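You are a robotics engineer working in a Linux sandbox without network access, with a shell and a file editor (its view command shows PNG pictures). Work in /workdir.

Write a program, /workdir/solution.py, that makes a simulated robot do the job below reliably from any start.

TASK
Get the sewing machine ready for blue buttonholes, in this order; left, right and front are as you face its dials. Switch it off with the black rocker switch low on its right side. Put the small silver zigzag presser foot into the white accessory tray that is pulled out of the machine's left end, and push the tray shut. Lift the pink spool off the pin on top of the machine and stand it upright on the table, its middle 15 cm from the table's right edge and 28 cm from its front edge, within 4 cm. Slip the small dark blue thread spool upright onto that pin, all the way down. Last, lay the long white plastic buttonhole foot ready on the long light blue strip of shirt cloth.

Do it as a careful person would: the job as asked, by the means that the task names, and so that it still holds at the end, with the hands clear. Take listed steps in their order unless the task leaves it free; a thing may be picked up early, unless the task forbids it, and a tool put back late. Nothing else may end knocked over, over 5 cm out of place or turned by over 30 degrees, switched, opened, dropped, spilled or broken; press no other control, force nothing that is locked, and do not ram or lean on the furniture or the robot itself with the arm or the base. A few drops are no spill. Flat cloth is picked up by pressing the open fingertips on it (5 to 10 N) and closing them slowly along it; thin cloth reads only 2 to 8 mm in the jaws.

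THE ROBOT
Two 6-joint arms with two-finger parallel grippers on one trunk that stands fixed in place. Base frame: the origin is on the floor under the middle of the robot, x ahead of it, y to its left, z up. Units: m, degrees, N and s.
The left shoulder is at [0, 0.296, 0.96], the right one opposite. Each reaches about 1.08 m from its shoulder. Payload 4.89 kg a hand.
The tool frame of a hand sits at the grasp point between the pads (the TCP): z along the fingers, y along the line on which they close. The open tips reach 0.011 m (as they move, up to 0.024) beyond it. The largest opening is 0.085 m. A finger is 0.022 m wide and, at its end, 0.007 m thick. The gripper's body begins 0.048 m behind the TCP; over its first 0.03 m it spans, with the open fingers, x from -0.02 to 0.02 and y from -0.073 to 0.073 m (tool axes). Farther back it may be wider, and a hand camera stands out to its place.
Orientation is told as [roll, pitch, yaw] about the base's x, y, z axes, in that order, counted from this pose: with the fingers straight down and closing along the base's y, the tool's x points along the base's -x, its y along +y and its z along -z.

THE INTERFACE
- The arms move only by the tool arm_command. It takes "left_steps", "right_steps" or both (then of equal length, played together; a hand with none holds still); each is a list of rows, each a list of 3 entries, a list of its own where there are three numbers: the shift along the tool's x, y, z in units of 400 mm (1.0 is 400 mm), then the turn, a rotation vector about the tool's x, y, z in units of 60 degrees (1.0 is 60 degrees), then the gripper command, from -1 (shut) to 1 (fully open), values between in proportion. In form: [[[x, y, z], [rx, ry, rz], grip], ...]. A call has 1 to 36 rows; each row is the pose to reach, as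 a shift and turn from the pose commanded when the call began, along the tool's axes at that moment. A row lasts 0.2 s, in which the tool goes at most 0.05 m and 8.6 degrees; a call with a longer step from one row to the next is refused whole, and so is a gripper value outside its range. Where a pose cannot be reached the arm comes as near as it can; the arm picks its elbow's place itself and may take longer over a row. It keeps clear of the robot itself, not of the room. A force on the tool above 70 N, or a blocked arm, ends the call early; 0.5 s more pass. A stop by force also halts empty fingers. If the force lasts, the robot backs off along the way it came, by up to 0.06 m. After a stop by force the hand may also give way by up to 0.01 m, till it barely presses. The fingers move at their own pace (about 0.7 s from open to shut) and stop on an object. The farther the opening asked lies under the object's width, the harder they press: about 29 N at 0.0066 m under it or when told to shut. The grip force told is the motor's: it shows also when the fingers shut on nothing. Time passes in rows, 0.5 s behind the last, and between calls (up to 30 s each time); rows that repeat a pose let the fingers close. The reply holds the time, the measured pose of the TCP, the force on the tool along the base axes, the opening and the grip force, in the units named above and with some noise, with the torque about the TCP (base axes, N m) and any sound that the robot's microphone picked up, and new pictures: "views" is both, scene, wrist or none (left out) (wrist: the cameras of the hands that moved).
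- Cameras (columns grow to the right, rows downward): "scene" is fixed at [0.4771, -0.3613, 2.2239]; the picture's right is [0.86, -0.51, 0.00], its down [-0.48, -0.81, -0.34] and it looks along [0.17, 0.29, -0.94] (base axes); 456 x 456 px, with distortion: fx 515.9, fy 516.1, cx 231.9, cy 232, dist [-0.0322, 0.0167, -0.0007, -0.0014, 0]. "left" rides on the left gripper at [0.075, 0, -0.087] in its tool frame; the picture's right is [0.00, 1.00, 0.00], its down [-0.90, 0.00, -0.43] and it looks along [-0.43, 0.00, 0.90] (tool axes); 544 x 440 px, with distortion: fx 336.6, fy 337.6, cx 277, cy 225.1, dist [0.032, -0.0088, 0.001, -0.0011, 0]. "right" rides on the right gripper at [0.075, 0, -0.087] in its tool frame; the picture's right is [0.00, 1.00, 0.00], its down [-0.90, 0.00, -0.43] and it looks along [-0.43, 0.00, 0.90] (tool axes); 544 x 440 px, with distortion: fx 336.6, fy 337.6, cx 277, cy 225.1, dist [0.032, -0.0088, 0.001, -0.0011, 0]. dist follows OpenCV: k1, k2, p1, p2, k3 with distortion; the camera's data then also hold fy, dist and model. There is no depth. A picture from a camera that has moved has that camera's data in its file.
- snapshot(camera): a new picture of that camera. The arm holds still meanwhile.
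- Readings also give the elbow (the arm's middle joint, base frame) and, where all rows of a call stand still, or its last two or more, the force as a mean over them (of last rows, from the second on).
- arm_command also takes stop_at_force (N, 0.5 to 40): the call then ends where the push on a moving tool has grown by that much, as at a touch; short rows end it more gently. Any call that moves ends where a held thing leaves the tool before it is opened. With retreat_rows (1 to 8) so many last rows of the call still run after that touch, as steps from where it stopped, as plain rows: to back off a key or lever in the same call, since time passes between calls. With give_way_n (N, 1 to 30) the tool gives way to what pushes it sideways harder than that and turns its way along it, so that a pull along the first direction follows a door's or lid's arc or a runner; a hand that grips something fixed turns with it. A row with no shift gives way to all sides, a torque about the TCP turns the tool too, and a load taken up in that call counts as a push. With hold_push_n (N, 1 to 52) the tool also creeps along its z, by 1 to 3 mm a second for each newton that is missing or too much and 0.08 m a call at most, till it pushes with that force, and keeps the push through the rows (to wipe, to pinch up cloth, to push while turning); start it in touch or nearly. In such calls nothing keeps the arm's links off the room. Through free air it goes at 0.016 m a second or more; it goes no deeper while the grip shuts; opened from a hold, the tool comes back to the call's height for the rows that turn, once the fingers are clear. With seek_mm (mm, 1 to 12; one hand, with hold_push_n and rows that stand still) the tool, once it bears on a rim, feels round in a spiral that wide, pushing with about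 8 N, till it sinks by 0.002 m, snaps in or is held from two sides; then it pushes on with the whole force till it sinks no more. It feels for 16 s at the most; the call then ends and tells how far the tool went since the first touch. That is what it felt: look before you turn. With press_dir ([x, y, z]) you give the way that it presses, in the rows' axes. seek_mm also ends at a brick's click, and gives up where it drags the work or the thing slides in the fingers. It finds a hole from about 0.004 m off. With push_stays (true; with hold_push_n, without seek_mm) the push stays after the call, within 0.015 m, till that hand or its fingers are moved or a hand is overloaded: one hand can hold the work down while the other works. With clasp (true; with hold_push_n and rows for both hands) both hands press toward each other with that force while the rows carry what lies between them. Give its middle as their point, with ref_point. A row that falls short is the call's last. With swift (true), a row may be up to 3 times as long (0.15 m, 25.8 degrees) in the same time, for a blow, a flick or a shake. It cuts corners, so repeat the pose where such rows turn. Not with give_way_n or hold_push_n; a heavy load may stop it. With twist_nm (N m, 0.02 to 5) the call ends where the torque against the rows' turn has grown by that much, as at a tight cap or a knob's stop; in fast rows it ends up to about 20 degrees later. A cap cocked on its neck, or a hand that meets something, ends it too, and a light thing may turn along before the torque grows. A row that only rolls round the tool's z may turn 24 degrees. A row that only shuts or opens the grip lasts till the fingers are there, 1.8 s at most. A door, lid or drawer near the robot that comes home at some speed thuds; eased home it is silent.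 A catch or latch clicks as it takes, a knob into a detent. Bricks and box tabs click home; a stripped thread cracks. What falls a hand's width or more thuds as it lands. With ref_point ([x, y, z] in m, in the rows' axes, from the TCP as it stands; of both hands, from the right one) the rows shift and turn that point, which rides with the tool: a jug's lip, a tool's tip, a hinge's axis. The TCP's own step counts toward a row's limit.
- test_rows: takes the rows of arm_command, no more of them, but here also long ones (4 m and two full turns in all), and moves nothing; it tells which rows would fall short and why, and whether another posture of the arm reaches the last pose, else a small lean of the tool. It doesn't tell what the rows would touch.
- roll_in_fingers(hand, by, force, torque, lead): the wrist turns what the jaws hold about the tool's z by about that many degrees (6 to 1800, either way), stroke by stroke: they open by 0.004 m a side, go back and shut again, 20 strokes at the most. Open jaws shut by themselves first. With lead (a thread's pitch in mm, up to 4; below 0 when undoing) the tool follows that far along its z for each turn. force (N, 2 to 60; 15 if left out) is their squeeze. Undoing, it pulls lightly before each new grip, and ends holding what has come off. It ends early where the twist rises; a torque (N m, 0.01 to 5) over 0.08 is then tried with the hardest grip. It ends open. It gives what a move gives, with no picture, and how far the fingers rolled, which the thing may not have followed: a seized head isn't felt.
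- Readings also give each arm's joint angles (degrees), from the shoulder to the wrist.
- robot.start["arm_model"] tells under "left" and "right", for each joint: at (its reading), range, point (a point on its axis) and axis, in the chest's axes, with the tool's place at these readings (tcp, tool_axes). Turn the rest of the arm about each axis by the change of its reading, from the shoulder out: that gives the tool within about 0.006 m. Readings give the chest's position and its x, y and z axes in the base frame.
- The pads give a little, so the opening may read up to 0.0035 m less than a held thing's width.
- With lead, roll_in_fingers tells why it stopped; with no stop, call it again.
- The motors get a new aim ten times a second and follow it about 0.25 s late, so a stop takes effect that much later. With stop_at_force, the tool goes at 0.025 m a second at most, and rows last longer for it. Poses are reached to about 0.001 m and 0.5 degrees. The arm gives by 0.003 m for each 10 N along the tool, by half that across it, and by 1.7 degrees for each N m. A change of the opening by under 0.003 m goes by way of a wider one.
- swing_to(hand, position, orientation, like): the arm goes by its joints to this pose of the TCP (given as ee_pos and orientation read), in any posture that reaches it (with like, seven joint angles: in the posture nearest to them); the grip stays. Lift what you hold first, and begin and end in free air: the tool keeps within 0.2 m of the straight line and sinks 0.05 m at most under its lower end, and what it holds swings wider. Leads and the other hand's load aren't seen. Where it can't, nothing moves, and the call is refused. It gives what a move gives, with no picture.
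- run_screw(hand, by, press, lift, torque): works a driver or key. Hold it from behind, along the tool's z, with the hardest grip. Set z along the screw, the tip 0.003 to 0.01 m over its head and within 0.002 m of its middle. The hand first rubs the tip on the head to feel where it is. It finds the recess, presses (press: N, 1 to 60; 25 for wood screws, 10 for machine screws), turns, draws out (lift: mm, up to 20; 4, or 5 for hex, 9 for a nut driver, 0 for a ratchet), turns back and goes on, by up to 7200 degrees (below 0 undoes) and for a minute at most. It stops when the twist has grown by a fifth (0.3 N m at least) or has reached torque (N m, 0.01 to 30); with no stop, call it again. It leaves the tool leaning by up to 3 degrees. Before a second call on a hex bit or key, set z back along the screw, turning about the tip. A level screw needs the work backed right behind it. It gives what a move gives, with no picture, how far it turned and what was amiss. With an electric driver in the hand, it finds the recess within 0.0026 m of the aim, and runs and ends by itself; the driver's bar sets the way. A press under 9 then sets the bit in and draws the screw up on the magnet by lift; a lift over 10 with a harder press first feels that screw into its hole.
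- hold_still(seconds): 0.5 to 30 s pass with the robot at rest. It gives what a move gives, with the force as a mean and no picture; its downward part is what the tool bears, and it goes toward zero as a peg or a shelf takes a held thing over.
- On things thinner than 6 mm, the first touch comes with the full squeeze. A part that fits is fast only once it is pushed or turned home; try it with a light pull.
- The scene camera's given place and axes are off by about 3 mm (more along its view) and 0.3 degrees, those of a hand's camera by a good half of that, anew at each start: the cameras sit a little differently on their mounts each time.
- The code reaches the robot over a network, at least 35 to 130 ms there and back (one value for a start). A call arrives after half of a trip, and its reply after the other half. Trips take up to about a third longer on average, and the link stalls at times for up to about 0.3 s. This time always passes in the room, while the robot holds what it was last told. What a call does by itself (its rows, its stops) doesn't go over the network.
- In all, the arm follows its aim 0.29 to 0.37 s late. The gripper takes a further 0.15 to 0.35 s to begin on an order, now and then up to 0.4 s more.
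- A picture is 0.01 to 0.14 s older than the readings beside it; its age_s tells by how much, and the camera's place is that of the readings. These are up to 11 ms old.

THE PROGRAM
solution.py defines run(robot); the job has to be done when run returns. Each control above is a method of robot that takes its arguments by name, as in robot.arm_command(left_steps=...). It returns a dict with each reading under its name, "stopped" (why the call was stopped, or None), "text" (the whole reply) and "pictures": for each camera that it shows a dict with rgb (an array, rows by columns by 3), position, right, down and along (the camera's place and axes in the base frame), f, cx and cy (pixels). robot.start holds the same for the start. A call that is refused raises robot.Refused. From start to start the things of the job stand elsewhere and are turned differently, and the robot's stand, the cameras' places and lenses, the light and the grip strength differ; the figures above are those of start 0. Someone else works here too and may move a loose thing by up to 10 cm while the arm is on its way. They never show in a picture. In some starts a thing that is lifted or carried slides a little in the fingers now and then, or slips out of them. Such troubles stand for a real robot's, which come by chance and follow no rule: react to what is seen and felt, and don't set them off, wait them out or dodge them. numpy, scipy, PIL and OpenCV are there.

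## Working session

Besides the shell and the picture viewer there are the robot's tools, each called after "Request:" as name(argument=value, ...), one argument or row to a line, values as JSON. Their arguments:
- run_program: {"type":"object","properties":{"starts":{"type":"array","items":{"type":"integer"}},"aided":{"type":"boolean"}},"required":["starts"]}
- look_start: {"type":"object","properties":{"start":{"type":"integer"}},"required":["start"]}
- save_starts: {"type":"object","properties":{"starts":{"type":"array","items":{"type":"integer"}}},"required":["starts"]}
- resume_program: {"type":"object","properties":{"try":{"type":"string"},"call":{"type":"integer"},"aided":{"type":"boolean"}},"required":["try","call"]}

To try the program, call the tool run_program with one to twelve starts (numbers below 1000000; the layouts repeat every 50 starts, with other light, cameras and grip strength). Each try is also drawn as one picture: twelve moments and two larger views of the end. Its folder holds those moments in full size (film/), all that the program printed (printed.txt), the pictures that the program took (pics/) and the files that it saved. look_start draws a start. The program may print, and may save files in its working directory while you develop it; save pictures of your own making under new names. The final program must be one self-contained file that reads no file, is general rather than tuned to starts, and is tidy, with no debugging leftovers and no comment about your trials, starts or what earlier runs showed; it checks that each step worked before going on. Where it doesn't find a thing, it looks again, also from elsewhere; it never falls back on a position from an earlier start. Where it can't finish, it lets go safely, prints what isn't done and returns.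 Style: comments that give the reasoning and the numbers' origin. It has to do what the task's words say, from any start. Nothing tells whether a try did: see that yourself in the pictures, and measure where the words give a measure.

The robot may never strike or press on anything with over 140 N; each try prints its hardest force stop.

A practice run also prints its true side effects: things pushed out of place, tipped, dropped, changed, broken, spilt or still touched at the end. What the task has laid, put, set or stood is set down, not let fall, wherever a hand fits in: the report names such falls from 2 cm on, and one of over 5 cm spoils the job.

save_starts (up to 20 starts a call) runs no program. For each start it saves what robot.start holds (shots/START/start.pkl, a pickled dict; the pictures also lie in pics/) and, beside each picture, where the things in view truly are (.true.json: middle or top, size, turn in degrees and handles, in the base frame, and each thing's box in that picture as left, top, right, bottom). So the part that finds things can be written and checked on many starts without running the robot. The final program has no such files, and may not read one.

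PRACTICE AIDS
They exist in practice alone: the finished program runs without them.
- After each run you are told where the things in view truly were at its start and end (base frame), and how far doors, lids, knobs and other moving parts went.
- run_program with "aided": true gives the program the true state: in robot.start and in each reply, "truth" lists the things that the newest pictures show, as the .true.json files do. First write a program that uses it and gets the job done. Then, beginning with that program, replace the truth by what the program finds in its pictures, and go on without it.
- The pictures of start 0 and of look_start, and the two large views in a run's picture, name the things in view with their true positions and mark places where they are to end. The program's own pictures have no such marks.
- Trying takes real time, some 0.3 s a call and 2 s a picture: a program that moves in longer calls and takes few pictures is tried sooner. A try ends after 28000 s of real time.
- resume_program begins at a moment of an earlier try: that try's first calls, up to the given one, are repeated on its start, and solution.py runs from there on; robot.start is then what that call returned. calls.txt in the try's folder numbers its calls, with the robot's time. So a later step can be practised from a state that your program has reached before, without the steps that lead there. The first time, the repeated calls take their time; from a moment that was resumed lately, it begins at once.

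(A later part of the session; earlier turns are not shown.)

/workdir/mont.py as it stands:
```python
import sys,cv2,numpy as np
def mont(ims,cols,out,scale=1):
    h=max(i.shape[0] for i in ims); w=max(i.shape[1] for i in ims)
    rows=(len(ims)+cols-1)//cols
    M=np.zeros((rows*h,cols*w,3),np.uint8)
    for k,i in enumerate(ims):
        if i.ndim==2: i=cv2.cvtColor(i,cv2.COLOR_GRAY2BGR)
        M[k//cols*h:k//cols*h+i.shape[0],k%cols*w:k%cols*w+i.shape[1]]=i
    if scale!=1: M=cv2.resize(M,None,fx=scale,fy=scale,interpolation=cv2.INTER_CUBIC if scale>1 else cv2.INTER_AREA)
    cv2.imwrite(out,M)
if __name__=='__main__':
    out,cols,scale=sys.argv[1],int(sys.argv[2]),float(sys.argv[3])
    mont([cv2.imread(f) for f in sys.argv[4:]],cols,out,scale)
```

```bash
cd /workdir && cat src/44_spools.py; for s in 204 205 210 292; do echo == $s; cat runs/057_start$s/printed.txt; done
```

```text
# ---------------------------------------------------------------------------------------------
# Seeing a spool
# ---------------------------------------------------------------------------------------------
# A spool's frame lies in the middle of its underside, with z along its axis.

PINK, BLUE = "pink spool", "blue spool"
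THREAD_RADIUS = {PINK: 0.0138, BLUE: 0.0124}


def spool_balls(spool):
    centres = np.vstack([rim(0.0075, z, range(0, 360, 60))[:, 0] for z in (0.007, 0.02, 0.034, 0.047)])
    return np.c_[spool(centres), np.full(len(centres), 0.009)]


def thread_tint(picture, name):
    """A channel that is high on this spool's thread and about zero on white and grey."""
    return picture.ratio(0, 1) if name == PINK else picture.ratio(2, 0)


def flange_edges(facing):
    """The top flange and its hole. Of the flange's rim the upper edge shows on the far side, and
    the lower one on the side `facing` the camera."""
    angles = np.arange(0, 360, 10)
    flange = rim(SPOOL_RADIUS, SPOOL_HEIGHT - FLANGE / 2, angles)
    flange[..., 2] -= 0.3 * FLANGE * np.cos(np.radians(angles - facing))[:, None]
    return np.vstack([flange, rim(HOLE_RADIUS, SPOOL_HEIGHT, angles[::2], False)])


def fit_flange(picture, guess, spread, reaches=(4, 2)):
    """A spool's frame from its top flange alone; it keeps the axis of `guess`. None if none is there."""
    edges = guess(flange_edges(azimuth_of(guess.local(picture.camera.p))))
    edges = edges[picture.shows(edges[:, 0])]
    if len(edges) < 36:
        return None
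    fit = fit_outline([(picture.shade, 0.5, lambda shift: picture.pixels(edges + shift))], np.zeros(3), spread, reaches)
    return guess.shifted(fit.values) if fit.support > 0.55 else None


def seek_flange(picture, guess, within):
    """A spool's frame, where its top may lie some way to the side of the guess."""
    edges = guess(flange_edges(azimuth_of(guess.local(picture.camera.p))))
    steps = np.arange(-within, within + 1e-6, 0.0007)
    shifts = grid(steps, steps).reshape(-1, 3) @ guess.R.T
    shift = max(shifts, key=lambda s: step_across(picture.shade, picture.pixels(edges + s), 2.5).clip(max=3).sum())
    return fit_flange(picture, guess.shifted(shift), [0.004] * 3, (8, 4, 2))


def fit_held_spool(picture, guess, name):
    """The frame of a spool between the fingers, where it may have slid and turned; or None.

    The flange gives the top. The place where the thread ends on the lower flange gives the axis."""
    guess = seek_flange(picture, guess, 0.012)
    if guess is None:
        return None
    facing = azimuth_of(guess.local(picture.camera.p))
    flange, thread = flange_edges(facing), rim(THREAD_RADIUS[name], FLANGE, facing + np.linspace(-55, 55, 23))
    tint, top = thread_tint(picture, name), SPOOL_HEIGHT * UP

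    def frame(values):
        axes = guess.R @ spin([*values[3:], 0])
        return Pose(guess(top) + values[:3] - axes @ top, axes)

    def thread_end(values):
        return np.median(step_across(tint, picture.pixels(frame(values)(thread)), 2.5))

    across = heading(facing + 90)[:2]
    start = max((np.r_[0, 0, 0, angle * across] for angle in np.arange(-20, 20.1, 0.5)), key=thread_end)
    if thread_end(start) < 0.12:   # it reads 0.3 and more; where the top flange hides it, the axis would be a guess
        return None
    fit = fit_outline([(picture.shade, 0.5, lambda values: picture.pixels(frame(values)(flange))),
                       (tint, 0.08, lambda values: picture.pixels(frame(values)(thread)))],
                      start, [0.003, 0.003, 0.003, 5, 5], [6, 3, 2])
    return frame(fit.values) if fit.support > 0.55 else None


def lying(middle):
    """The frame of a spool that lies along the x of the level frame `middle`, with its own x down."""
    return middle @ Pose(vec(-SPOOL_HEIGHT / 2, 0, SPOOL_RADIUS), turn("y", 90))


def end_for_end(spool):
    return spool @ Pose(SPOOL_HEIGHT * UP, turn("x", 180))


def ground_under(spool):
    return PIN_SEAT_Z if spool.p[2] > TRAY_TOP_Z else TABLE_Z


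def fit_lying_spool(picture, guess, name):
    """A lying spool's frame from the outline of its thread, close to a guess; or None."""
    middle = level_pose(*guess(SPOOL_MIDDLE)[:2], ground_under(guess), azimuth_of(guess.R[:, 2]))
    eye, radius = lying(middle).local(picture.camera.p), THREAD_RADIUS[name]
    facing = azimuth_of(eye)
    away = np.clip(0.007 * (SPOOL_HEIGHT / 2 - eye[2]) / np.hypot(*eye[:2]), -0.01, 0.01)   # from the nearer flange
    sides = np.vstack([edge(radius * out + (0.012 + max(away, 0)) * UP, radius * out + (0.042 + min(away, 0)) * UP, -out, 12)
                       for out in (heading(facing - 88), heading(facing + 88))])
    ends = []
    for z, inward in ((0.003, 1), (SPOOL_HEIGHT - 0.003, -1)):
        # Seen from beyond an end, that flange's rim hides the last of the thread.
        ends.append(rim(SPOOL_RADIUS if inward * (eye[2] - z) < 0 else radius, z, facing + np.linspace(-45, 45, 10)))
        ends[-1][:, 2] = ends[-1][:, 0] + 1e-4 * inward * UP

    def frame(values):
        return lying(middle @ level_pose(values[0], values[1], 0, values[2]))

    def outline(values):
        """The colour bleeds over its edge on dark ground and falls short of it on white, so the size is fitted too."""
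        size = 1 + values[[3, 3, 4]]
        return picture.pixels(frame(values)((np.vstack([sides] + ends) - SPOOL_MIDDLE) * size + SPOOL_MIDDLE))

    fit = fit_outline([(thread_tint(picture, name), 0.08, outline)],
                      np.zeros(5), [0.005, 0.003, 5, 0.06, 0.02], [10, 5, 3], 1.5)
    return frame(fit.values) if fit.support > 0.7 else None


def label_contrast(picture, spool):
    """How much darker than their ground the marks on the spool's top end are; None if that does not show."""
    spool = seek_flange(picture, spool, 0.003)
    if spool is None:
        return None
    face = [rim(radius, SPOOL_HEIGHT, range(0, 360, 5))[:, 0] for radius in np.arange(0.0065, 0.0116, 0.001)]
    greys = sample(picture.grey, picture.pixels(spool(face)))
    # A line of print spans 70 degrees at most; shading is wider.
    return np.percentile(1 - greys / grey_closing(greys, size=(1, 15), mode="wrap"), 95)


def spool_name(picture, spool):
    """Which spool this is, by the thread on its side against its white flange; None if that does not show."""
    facing = azimuth_of(spool.local(picture.camera.p))
    side = picture.pixels(spool([rim(0.012, z, facing + vec(-30, 0, 30))[:, 0] for z in np.arange(0.005, 0.04, 0.005)]))
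    white = picture.pixels(spool(rim(0.009, SPOOL_HEIGHT, range(0, 360, 20))[:, 0]))
    # The pink reads about 0.8 over the white and the blue 0.7; wood stays under 0.25.
    for name in THREAD_RADIUS:
        tint = thread_tint(picture, name)
        if np.percentile(sample(tint, side), 75) - np.median(sample(tint, white)) > 0.38:
            return name
    return None


def find_on_machine(picture, machine, name):
    """The frame of a spool that stands or lies on the machine's top; or None."""
    tint = thread_tint(picture, name)
    top = machine(grid(np.arange(*TOP_X, 0.001), np.arange(*TOP_Y, 0.001), PIN_SEAT_Z))
    # As it would look from straight above if all were as high as a lying spool's axis, one pixel a millimetre.
    thread = sample(tint, picture.pixels(top + SPOOL_RADIUS * UP)) - np.median(sample(tint, picture.pixels(top))) > 0.38
    count, labels = cv2.connectedComponents(cv2.morphologyEx(np.uint8(thread), cv2.MORPH_OPEN, disc(4)))
    for patch in (top[labels == label] for label in range(1, count)):
        # The thread of an upright spool seems to stretch away from the camera, beginning at its foot.
        away = unit((patch.mean(axis=0) - picture.camera.p) * [1, 1, 0])
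        foot = patch[patch @ away < np.min(patch @ away) + 0.01].mean(axis=0)
        spool = seek_flange(picture, Pose(foot + 0.022 * away, machine.R), 0.016)
        spool = spool and fit_flange(picture, spool.raised(PIN_SEAT_Z - spool.p[2]), [0.003, 0.003, 1e-5])
        if spool is not None and spool_name(picture, spool) == name:
            return spool
        # Of a lying one, the nearer flange may hide so much that the patch is hardly longer than wide.
        centre, _, angle = cv2.minAreaRect(np.float32(1000 * patch[:, :2]))
        for nearer, yaw in itertools.product((0.003, 0.009), (0, 90, 45, 135)):
            guess = level_pose(*vec(*centre) / 1000, PIN_SEAT_Z, angle + yaw).shifted(-nearer * away)
            spool = fit_lying_spool(picture, lying(guess), name)
            if spool is not None:
                return spool
    return None


== 204
Trouble: the zigzag foot slipped out of the fingers.
Trouble: the zigzag foot slipped out of the fingers.
Trouble: the fingers missed the zigzag foot.
Trouble: the blue spool is not to be made out in the fingers.
All steps are done.
== 205
Trouble: the fingers missed the zigzag foot.
Trouble: the blue spool is not to be made out in the fingers.
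All steps are done.
== 210
Trouble: the fingers missed the zigzag foot.
All steps are done.
== 292
Trouble: the fingers missed the buttonhole foot.
All steps are done.
```

```bash
cd /workdir && cat src/30_hand.py | sed -n 1,328p
```

```text
# ---------------------------------------------------------------------------------------------
# Moving a hand
# ---------------------------------------------------------------------------------------------

MAX_ROWS, MAX_TURN = 36, 140      # for one call; the turn stays well under a half one
ROW_SHIFT, ROW_TURN = 0.04, 7.0   # a little under the 0.05 m and 8.6 degrees that a row may have
FEEL_SHIFT = 0.0015               # a stop acts 0.3 s late: rows this short overshoot by about 2 mm
TRAVEL_GAP = 0.025
NO_LOAD = np.zeros((0, 4))
CRUISE_Z = TABLE_Z + SPOOL_HEIGHT + 0.006   # nothing loose on the table is taller

# The hand camera in the tool's frame, as the robot's data give it.
CAMERA_MOUNT = Pose(vec(0.075, 0, -0.0875), turn("y", -25.55) @ turn("z", 90))


def between(a, b, share):
    return Pose(a.p + share * (b.p - a.p), spin(share * rotation_vector(b.R @ a.R.T)) @ a.R)


def angle_between(a, b):
    return np.linalg.norm(rotation_vector(b.R @ a.R.T))


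def rows_between(a, b):
    return max(np.linalg.norm(b.p - a.p) / ROW_SHIFT, angle_between(a, b) / ROW_TURN)


def eased(length):
    """Shares of a way that is `length` full rows long, with a gentle start and end."""
    count = math.ceil(length) + (2 if length > 1.5 else 1)
    speed = np.minimum(np.minimum(np.arange(count) + 0.7, np.arange(count)[::-1] + 0.7), 2.0)
    return np.cumsum(speed) / speed.sum()


def hide_fingers(picture, opening):
    """Each finger shows as its pad and, below that in the picture, its links."""
    tip, half = tip_length(opening), opening / 2
    pad = [(x, half + y, tip + z) for x in (-0.012, 0.012)
           for y, z in ((-0.0005, 0.0005), (0.007, 0.0005), (-0.0005, -0.039), (0.012, -0.025), (0.018, -0.039))]
    links = [(x, half + y, tip + z) for x in (-0.015, 0.02)
             for y, z in ((0.001, -0.039), (0.031, -0.044), (0.05, -0.075), (0, -0.075))]
    for part, side in itertools.product((pad, links), (np.eye(3), MIRROR)):
        picture.hide(part @ side, CAMERA_MOUNT @ picture.mount_error)


class Hand:
    def __init__(self, robot, side, room):
        self.robot, self.side, self.room = robot, side, room
        self.arm = Arm(robot.start, side)
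        self.other = None
        self.grip = 1.0
        self.holding = None            # the name of what it holds,
        self.held = None               # that thing's frame in the tool's,
        self.load = NO_LOAD            # and balls round it
        self.clicked = False           # whether a click was heard in the last move
        self.mount_error = None
        self.open_view = self.developed(robot.start, WIDEST)   # tells what the open fingers hide
        self.read(robot.start)
        self.aim = self.pose           # the pose last commanded, from which the next rows count

    def read(self, reply):
        turned = Rotation.from_euler("xyz", reply[self.side + "_orientation"], degrees=True)
        self.pose = Pose(np.array(reply[self.side + "_ee_pos"], float), turned.as_matrix() @ FINGERS_DOWN)
        self.angles = np.delete(np.array(reply[self.side + "_joint angles"], float), 2)
        self.opening = reply[self.side + "_opening"]
        self.force = np.array(reply[self.side + "_contact_force"], float)

    def hold(self, name, held=None):
        self.holding, self.held = name, held
        self.load = thing_balls(name, held) if name else NO_LOAD

    # ----- what is free -----

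    def balls(self, angles, opening):
        """The balls of the pads (with the load), of the rest of the hand and of the links."""
        pose, links = self.arm.chain(angles)
        pads, rest = gripper_balls(opening)
        pads = np.vstack([pads, self.load])
        return np.c_[pose(pads[:, :3]), pads[:, 3]], np.c_[pose(rest[:, :3]), rest[:, 3]], links

    def under_tips(self):
        """Balls just under both fingertips; which of the two has met something is not felt."""
        pads = self.balls(self.angles, self.opening)[0]
        tips = pads[pads[:, 2] < pads[:, 2].min() + 0.003]
        return tips - 2 * tips[:, 3:] * np.r_[UP, 0]

    def gap_at(self, angles, opening=None, ignore=(), cruising=False):
        pads, rest, links = self.balls(angles, self.opening if opening is None else opening)
        balls = np.vstack([pads, rest, links])
        # The upper arm (the links' first five balls) is always near the robot's own plate.
        gaps = [self.room.gap(pads, np.vstack([rest, links]), ignore),
                box_gaps(np.vstack([pads, rest, links[5:]]), ROBOT_BOXES, BASE).min(),
                ball_gaps(np.vstack([pads, rest]), links[:10]).min()]
        if "other arm" not in ignore:
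            gaps.append(ball_gaps(balls, np.vstack(self.other.balls(self.other.angles, WIDEST))).min() - 0.02)
        if cruising:
            gaps.append(np.min(balls[:, 2] - balls[:, 3]) - CRUISE_Z + TRAVEL_GAP)
        return min(gaps)

    def gap(self, poses, opening=None, ignore=()):
        """The least gap over these poses; -1 if one is out of reach."""
        joints = [self.arm.joints(pose) for pose in poses]
        if any(j is None for j in joints) or np.abs(np.diff(joints, axis=0)).max(initial=0) > 90:
            return -1.0
        return min(self.gap_at(j, opening, ignore) for j in joints)

    def is_free(self, stations, need):
        """Whether straight moves through these poses keep this gap. It is checked every centimetre."""
        way = [between(a, b, share) for a, b in zip(stations, stations[1:])
               for share in np.linspace(0, 1, 2 + int(4 * rows_between(a, b)))]
        return all(self.gap(pair) > need for pair in zip(way, way[1:]))

    def effort(self, pose):
        """How far the joints have to turn to get there."""
        return np.abs((self.arm.joints(pose) - self.angles) * [2, 2, 1.5, 1, 1, 0.5]).sum()

    # ----- moves -----

    def rows(self, poses):
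        rows, last = [], np.zeros(3)
        for pose in poses:
            turned = rotation_vector(self.aim.R.T @ pose.R)
            # Past half a turn the rotation vector has to grow on, not jump to the opposite way round.
            last = turned - 360 * unit(turned) if np.linalg.norm(turned - last) > 180 else turned
            rows.append([(self.aim.local(pose.p) / 0.4).tolist(), (last / 60).tolist(), self.grip])
        return {self.side + "_steps": rows}

    def play(self, poses, **options):
        """Go through the poses, one a row. Gives why the robot stopped early, or None."""
        self.clicked = False
        while poses:
            count = min([MAX_ROWS] + [k + 1 for k, pose in enumerate(poses) if angle_between(self.aim, pose) > MAX_TURN])
            part, poses = poses[:count], poses[count:]
            reply = self.robot.arm_command(**self.rows(part), **options)
            self.read(reply)
            short = np.linalg.norm(self.pose.p - part[-1].p) > 0.012
            stopped = reply["stopped"] or ("short of its aim" if short else None)
            # The tool rests up to 2 mm off its aim, differently each time. So the aim is reckoned on
            # and only drawn a little toward the reading, unless a stop has changed it.
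            self.aim = between(part[-1], self.pose, 1 if stopped else 0.25)
            self.clicked |= "heard: click" in reply["text"]
            lost = "left the tool" in (stopped or "")
            if self.holding and (lost or self.opening < 0.002):
                name = self.holding
                self.hold(None)
                raise Slipped(name, self.pose.p)
            if lost:   # late news of a slip that the opening has told already: go on from the nearest row
                poses = part[np.argmin([rows_between(self.aim, pose) for pose in part]):] + poses
            elif stopped:
                return stopped
        return None

    def free_move(self, poses):
        stopped = self.play(poses)
        if stopped or np.linalg.norm(self.force) > 20:
            raise Trouble(f"the {self.side} arm met something ({stopped or 'it feels a push'})")

    def line(self, target):
        """Go straight to a pose through free air."""
        self.free_move([between(self.aim, target, share) for share in eased(rows_between(self.aim, target))])

    def settle(self, target, within):
        """Go to a pose and take out what is left of the error. The next move keeps the correction."""
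        self.line(target)
        for _ in range(4):
            self.aim = between(self.aim, self.pose, 0.7)
            if np.linalg.norm(target.p - self.pose.p) < within:
                break
            self.line(target)

    def feel(self, target, force, row_shift=FEEL_SHIFT):
        """Go slowly toward a pose. Tells whether a touch of this force ended the move."""
        count = max(2, math.ceil(np.linalg.norm(target.p - self.aim.p) / row_shift))
        stopped = self.play([between(self.aim, target, (k + 1) / count) for k in range(count)], stop_at_force=force)
        if stopped and "as much as was asked" not in stopped:
            raise Trouble(f"the {self.side} arm met something ({stopped})")
        return stopped is not None

    def seek_down(self):
        """Bear down lightly, feel round for a hole and sink into it."""
        self.play([self.aim] * 3, hold_push_n=4, seek_mm=5, press_dir=(self.aim.R.T @ -UP).tolist())
        self.aim = self.pose

    def slide(self, shift):
        """From a touch, move level by this shift, bearing down lightly all the way."""
        shares = np.r_[0, np.linspace(0, 1, 1 + round(np.linalg.norm(shift) / 0.004))]
        self.play([self.aim.shifted(share * shift) for share in shares], hold_push_n=3, press_dir=(self.aim.R.T @ -UP).tolist())
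        self.aim = self.pose

    def open_to(self, opening):
        grip = float(np.clip(2 * opening / WIDEST - 1, -1, 1))
        if grip != self.grip:
            self.grip = grip
            if self.play([self.aim]):   # a stop halts the fingers on their way
                self.play([self.aim])

    def let_go(self, opening):
        self.hold(None)
        self.open_to(opening)

    def route(self, goal):
        """Joint angles from here to `goal` between which straight joint moves are free."""
        here = self.arm.joints(self.aim, spare=0)
        here = self.angles if here is None else here
        there = self.arm.joints(goal)
        if there is None:
            raise Unreachable(f"the {self.side} arm cannot reach there")
        ends = [self.gap_at(j, cruising=True) for j in (here, there)]

        def free(a, b):
            for j in np.linspace(a, b, math.ceil(np.abs(b - a).max() / 2.5) + 2):
                # Close to a tight end the way can only be as wide as it is there.
                need = min([TRAVEL_GAP] + [gap - 0.003 + 0.0005 * np.abs(j - end).max()
                                           for gap, end in zip(ends, (here, there))])
                if self.gap_at(j, cruising=True) < need:
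                    return False
            return True

        def lifted(pose, other):
            """Stations over a pose: straight up, drawn toward the robot, or level with the other end."""
            home = unit((self.arm.shoulder @ self.arm.mirror - pose.p) * [1, 1, 0])
            shifts = [up * UP + back * home for back in (0, 0.1, 0.2) for up in (0, 0.05, 0.12, 0.22) if up or back]
            shifts += [(other.p[2] - pose.p[2] + up) * UP for up in (0, 0.05) if other.p[2] > pose.p[2]]
            return [j for j in (self.arm.joints(pose.shifted(s)) for s in shifts) if j is not None]

        outs = [here] + [j for j in lifted(self.pose, goal) if free(here, j)]
        ins = [there] + [j for j in lifted(goal, self.pose) if free(j, there)]
        ways = sorted((np.array([here, a, b, there]) for a in outs for b in ins),
                      key=lambda way: np.linalg.norm(np.diff(way, axis=0), axis=1).sum())
        for way in ways:
            if free(way[1], way[2]):
                return way
        raise Unreachable(f"no free way for the {self.side} arm")

    def travel(self, goal):
        """Go to a pose by a free way. It is laid out in joint angles, so that no joint meets its limit."""
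        way = self.route(goal)
        fine = np.vstack([np.linspace(a, b, math.ceil(np.abs(b - a).max()) + 1, endpoint=False)
                          for a, b in zip(way, way[1:])] + [way[-1]])
        poses = [self.arm.chain(j)[0] for j in fine]
        rows = np.cumsum([0] + [max(rows_between(a, b), np.abs(step).max() / 9, 1e-9)
                                for a, b, step in zip(poses, poses[1:], np.diff(fine, axis=0))])
        at = eased(rows[-1]) * rows[-1]
        poses = [self.arm.chain(j)[0] for j in np.column_stack([np.interp(at, rows, c) for c in fine.T])]
        if "fall short" in self.robot.test_rows(**self.rows(poses[::math.ceil(len(poses) / MAX_ROWS)]))["text"]:
            raise Unreachable(f"the {self.side} arm cannot follow the way")
        self.free_move(poses)

    def carry_low(self, goals):
        """Go to one of the goals, and give its index. If there is a free way close over the table, straight
        or with one bend, take that: what slips from so low comes to no harm."""
        bends = [np.zeros(3)] + [r * heading(a) for r in (0.05, 0.1) for a in range(0, 360, 45)]
        for bend, (index, goal), early in itertools.product(bends, enumerate(goals), (0.5, 0.0, 1.0)):
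            # The hand turns the way round that its first and last joints allow.
            rough = (self.arm.joints(goal) - self.angles) @ vec(1, 0, 0, 0, 0, -1) * np.linalg.det(self.arm.mirror)
            turned = rough + (azimuth_of(goal.R[:, 1]) - azimuth_of(self.aim.R[:, 1]) - rough + 180) % 360 - 180
            middle = Pose((self.aim.p + goal.p) / 2 + bend, turn("z", early * turned) @ self.aim.R)
            if self.is_free([self.aim, middle, goal], np.clip(min(self.gap([self.aim]), self.gap([goal])) - 0.002, 0, 0.008)):
                self.line(middle)
                self.line(goal)
                return index
        self.carry_high(goals[0].raised(CRUISE_Z - TABLE_Z))
        self.line(goals[0])
        return 0

    def carry_high(self, goal):
        """Lift the load over all that lies on the table, and go to a pose by any free way."""
        above = self.aim.raised(CRUISE_Z - TABLE_Z)
        if self.gap([above]) > 0:
            self.line(above)
        self.travel(goal)

    def hoist(self, ways, goal):
        """Carry the load low to the foot of one of the ways, and along that to the goal."""
        if ways:
            for pose in ways[self.carry_low([way[0] for way in ways])][1:]:
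                self.line(pose)
        else:
            self.carry_high(goal)

    def park(self):
        """Wait high up, in front of the own shoulder and turned a little outward."""
        for pan in (-20, -8, 5):
            angles = vec(pan, -20, 95, 75, 90, pan)
            if self.gap_at(angles, ignore=("other arm",)) > 0.05:
                break
        if np.abs(angles - self.angles).max() > 3:
            self.travel(self.arm.chain(angles)[0])

    # ----- the camera -----

    def developed(self, reply, opening):
        picture = Picture(reply["pictures"][self.side], self.mount_error)
        hide_fingers(picture, opening)
        return picture

    def picture(self):
        """A new picture. The first that shows the open fingers clearly also tells how the camera sits."""
        reply = self.robot.snapshot(camera=self.side)
        if self.mount_error is None and self.opening > WIDEST - 0.002:
            self.mount_error = find_mount_error(Picture(reply["pictures"][self.side]))
        return self.developed(reply, self.opening)

    def viewpoint(self, points, distance, toward):
        """A free pose that shows the points, above the fingers in the picture if it can be, from
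        about the direction `toward`."""
        options = []
        for tilt, azimuth, roll, off in itertools.product(range(-20, 81, 10), range(-90, 91, 15), (0, 180), (14, 22)):
            axes = tool_axes(tilt, azimuth, roll)
            sight = turn("y", -off)[:, 2]
            error = math.degrees(math.acos(np.clip(-axes @ sight @ toward, -1, 1)))
            pose = putting(CAMERA_MOUNT.p + distance * sight, points.mean(axis=0), axes)
            if error < 30 and self.arm.joints(pose, spare=0.015) is not None:
                camera = pose @ CAMERA_MOUNT
                shown = self.open_view.shows(points, camera) & self.room.in_sight(camera.p, points)
                # A degree off the direction weighs as much as 15 degrees of joint travel or 1 % hidden.
                options.append((15 * error + self.effort(pose) - 1500 * shown.mean(), len(options), pose))
        for _, _, pose in sorted(options):
            if self.gap_at(self.arm.joints(pose), WIDEST, cruising=True) > TRAVEL_GAP:
                return pose
        raise Unreachable(f"the {self.side} hand finds no place to look from")

    def look(self, points, distance, toward=UP):
        self.open_to(WIDEST)
        self.travel(self.viewpoint(np.reshape(points, (-1, 3)), distance, toward))
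        return self.picture()
```

```bash
cd /workdir && ls runs/057_start204/pics/*.png | tr '\n' ' ' | sed 's#runs/057_start204/pics/##g'; echo; ls runs/057_start205/pics/*.png | tr '\n' ' ' | sed 's#runs/057_start205/pics/##g'; echo; cat src/10_picture.py
```

```text
000_left.png 000_right.png 000_scene.png 003_left.png 007_right.png 013_right.png 016_right.png 022_right.png 028_right.png 039_right.png 045_left.png 049_left.png 053_left.png 068_left.png 072_left.png 075_left.png 093_left.png 096_left.png 100_left.png 114_left.png 118_left.png 132_left.png 136_left.png 139_left.png 163_left.png 177_left.png 184_right.png 188_right.png 200_right.png 206_right.png 211_right.png 213_right.png 216_right.png 219_right.png 224_right.png 235_right.png 237_right.png 241_right.png 243_right.png 251_right.png 254_right.png 257_right.png 260_right.png 264_right.png 267_right.png 270_right.png 274_right.png 277_right.png 281_right.png 284_right.png 287_right.png 295_right.png 297_right.png 301_right.png 304_right.png 308_right.png 311_right.png 314_right.png 317_right.png 321_right.png 324_right.png 328_right.png 331_right.png 334_right.png 339_left.png 342_left.png 353_left.png 360_left.png 365_right.png 369_right.png 380_right.png 390_right.png 396_left.png 399_left.png 402_left.png 419_left.png 422_left.png 427_right.png 
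000_left.png 000_right.png 000_scene.png 003_left.png 007_right.png 013_right.png 016_right.png 022_right.png 028_right.png 038_right.png 045_left.png 048_left.png 052_left.png 064_left.png 068_left.png 072_left.png 086_left.png 090_left.png 105_left.png 110_left.png 137_left.png 151_left.png 158_right.png 163_right.png 174_right.png 180_right.png 185_right.png 187_right.png 190_right.png 193_right.png 198_right.png 209_right.png 211_right.png 215_right.png 222_right.png 226_right.png 228_right.png 232_right.png 235_right.png 239_right.png 250_right.png 261_right.png 266_left.png 269_left.png 273_left.png 290_left.png 293_left.png 300_right.png 
# ---------------------------------------------------------------------------------------------
# Pictures, and fitting the outline of a known thing to them
# ---------------------------------------------------------------------------------------------

class Picture:
    """A picture with its camera's pose (x right, y down, z along the view)."""

    def __init__(self, data, mount_error=None):
        self.rgb = np.asarray(data["rgb"], np.float32)
        axes = np.column_stack([data["right"], data["down"], data["along"]])
        self.camera = Pose(np.array(data["position"], float), Rotation.from_matrix(axes).as_matrix())
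        self.mount_error = mount_error or Pose(np.zeros(3), np.eye(3))
        self.camera = self.camera @ self.mount_error
        self.focal = vec(data["f"], data.get("fy", data["f"]))
        self.centre = vec(data["cx"], data["cy"])
        self.distortion = np.array(data.get("dist", np.zeros(5)), float)
        self.size = vec(*self.rgb.shape[1::-1])
        self.grey = self.rgb.mean(axis=2)
        self.shade = np.sqrt(self.grey)   # the grain is about even in this, and dark edges count more
        self.free = np.ones(self.grey.shape, np.uint8)   # 0 where the own hand is in the way

    def pixels(self, points, camera=None):
        """Where points of the base frame show."""
        seen = (camera or self.camera).local(points)
        depth = np.maximum(seen[..., 2], 1e-3)
        # The distortion's polynomial folds back far outside the picture, hence the clipping.
        x, y = np.clip(seen[..., 0] / depth, -1.5, 1.5), np.clip(seen[..., 1] / depth, -1.5, 1.5)
        k1, k2, p1, p2, k3 = self.distortion
        r2 = x * x + y * y
        radial = 1 + r2 * (k1 + r2 * (k2 + r2 * k3))
        bent = np.stack([x * radial + 2 * p1 * x * y + p2 * (r2 + 2 * x * x),
                         y * radial + 2 * p2 * x * y + p1 * (r2 + 2 * y * y)], axis=-1)
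        return bent * self.focal + self.centre

    def rays(self, pixels):
        pixels = np.asarray(pixels, float)
        flat = cv2.undistortPoints(((pixels - self.centre) / self.focal).reshape(-1, 1, 2),
                                   np.eye(3), self.distortion).reshape(pixels.shape)
        return np.concatenate([flat, np.ones_like(flat[..., :1])], axis=-1) @ self.camera.R.T

    def on_plane(self, pixels, point, normal=UP):
        """Where the pixels' rays meet the plane through `point`."""
        rays = self.rays(pixels)
        return self.camera.p + rays * ((point - self.camera.p) @ normal / (rays @ normal))[..., None]

    def hide(self, points, camera=None):
        """Mark the hull of these points as not showing what lies behind them."""
        cv2.fillConvexPoly(self.free, cv2.convexHull(np.int32(self.pixels(points, camera)).reshape(-1, 2)), 0)

    def shows(self, points, camera=None):
        return nearest(self.free, self.pixels(points, camera)) > 0

    def ratio(self, a, b):
        """The logarithm of the ratio of two colour channels (0 red, 1 green, 2 blue). It does not
        change with the brightness, and a colour cast only shifts it."""
        smooth = cv2.GaussianBlur(self.rgb, (0, 0), 0.8) + 6   # the 6 quiets the grain in black
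        return np.log(smooth[..., a] / smooth[..., b])

    def purple(self):
        """The panel reads about 0.5 in red and 0.1 in blue over green; wood is as red but lacks the
        blue, and the machine's white stays under 0.2 in both."""
        red, blue = self.ratio(0, 1), self.ratio(2, 1)
        return (red + blue > 0.3) & (red > 0.15) & (blue > -0.12)


def nearest(channel, pixels):
    """The channel's values at these pixels; 0 outside the picture."""
    column, row = np.rint(pixels[..., 0]).astype(int), np.rint(pixels[..., 1]).astype(int)
    inside = (column >= 0) & (column < channel.shape[1]) & (row >= 0) & (row < channel.shape[0])
    return channel[row * inside, column * inside] * inside


def sample(channel, pixels):
    return map_coordinates(channel, [pixels[..., 1], pixels[..., 0]], order=1, mode="nearest")


def disc(radius):
    return cv2.getStructuringElement(cv2.MORPH_ELLIPSE, (2 * radius + 1,) * 2)


def edge(a, b, bright, count):
    """Samples of the straight edge from a to b. Each is three points: one on the edge, one just
    farther along it and one just beside it, in the direction `bright`."""
    a, b = np.array(a, float), np.array(b, float)
    at = a + np.linspace(0, 1, count)[:, None] * (b - a)
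    return np.stack([at, at + 1e-4 * unit(b - a), at + 1e-4 * unit(np.array(bright, float))], axis=1)


def rim(radius, z, angles, bright_inside=True):
    """Samples of a level circle round the z axis, in the form that `edge` gives."""
    angles = np.radians(angles)
    out = np.stack([np.cos(angles), np.sin(angles), np.zeros_like(angles)], axis=1)
    at = radius * out + z * UP
    return np.stack([at, at + 1e-4 * np.cross(UP, out), at + (-1e-4 if bright_inside else 1e-4) * out], axis=1)


def directions(samples):
    """The places of projected edge samples, and unit vectors along them and to their bright side."""
    at = samples[:, 0]
    along = unit(samples[:, 1] - at + 1e-12)
    normal = along[:, ::-1] * [1, -1]
    return at, along, normal * np.sign(np.sum(normal * (samples[:, 2] - at), axis=1))[:, None]


def step_across(channel, samples, width):
    """How much brighter it is `width` pixels to the bright side of each sample than to the other."""
    at, _, normal = directions(samples)
    return sample(channel, at + width * normal) - sample(channel, at - width * normal)


def find_edges(channel, samples, reach, contrast):
    """Search `reach` pixels to both sides of each projected sample for the steepest rise toward
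    its bright side. Gives the places, the normals and which samples showed a rise of `contrast`."""
    at, along, normal = directions(samples)
    offsets = np.arange(-reach - 2, reach + 2.1, 0.5)
    line = at[:, None] + offsets[:, None] * normal[:, None]
    profile = np.mean([sample(channel, line + k * along[:, None]) for k in (-1, 0, 1)], axis=0)
    # With this smoothing a sharp step of height h gives a slope of about h / 4 a sample.
    rise = 4 * gaussian_filter1d(profile, 1.3, axis=1, order=1)[:, 3:-3]
    rows, peak = np.arange(len(at)), np.argmax(rise[:, 1:-1], axis=1) + 1
    before, top, after = rise[rows, peak - 1], rise[rows, peak], rise[rows, peak + 1]
    shift = 0.5 * (before - after) / np.minimum(before - 2 * top + after, -1e-9)
    place = at + (offsets[peak + 3] + 0.5 * np.clip(shift, -1, 1))[:, None] * normal
    inside = np.all((place >= 2) & (place <= vec(*channel.shape[::-1]) - 3), axis=1)
    return place, normal, inside & (top >= np.maximum(before, after)) & (top > contrast)


Fit = namedtuple("Fit", "values support")


def fit_outline(views, start, spread, reaches, tolerance=1.0):
    """Move an outline till it lies on the pictures' edges.

    views:   (channel, contrast, function from the parameters to projected edge samples)
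    spread:  how far each parameter is expected to be off; it holds those that the edges don't fix
    reaches: search widths in pixels, coarse to fine
    Gives the parameters and the share of the samples that end within `tolerance` of an edge."""
    start, spread = np.array(start, float), np.array(spread, float)
    steps = np.zeros(len(start))
    for reach in reaches:
        found = [find_edges(channel, outline(start + steps * spread), reach, contrast)
                 for channel, contrast, outline in views]

        def misses(trial):
            return np.concatenate([np.sum((outline(start + trial * spread)[:, 0] - place) * normal, axis=1)[seen]
                                   for (_, _, outline), (place, normal, seen) in zip(views, found)])

        # Cauchy's loss lets edges of other things, which some samples catch, count for little.
        steps = least_squares(lambda trial: np.r_[misses(trial), 0.3 * trial], steps,
                              loss="cauchy", f_scale=max(0.4, reach / 5), max_nfev=30).x
    total = sum(len(seen) for _, _, seen in found)
    return Fit(start + steps * spread, np.sum(np.abs(misses(steps)) < tolerance) / total)
```

```bash
cd /workdir && A=runs/057_start204/pics; B=runs/057_start205/pics; python mont.py v/a.png 3 0.8 $A/235_right.png $A/237_right.png $A/243_right.png $B/209_right.png $B/211_right.png $B/250_right.png; python mont.py v/b.png 4 0.6 $A/241_right.png $A/251_right.png $A/254_right.png $A/257_right.png $A/260_right.png $A/264_right.png $A/267_right.png $A/287_right.png $A/295_right.png $A/297_right.png $A/301_right.png $A/304_right.png $A/331_right.png $A/334_right.png $A/339_left.png $A/342_left.png
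```

```text
(no output)
```

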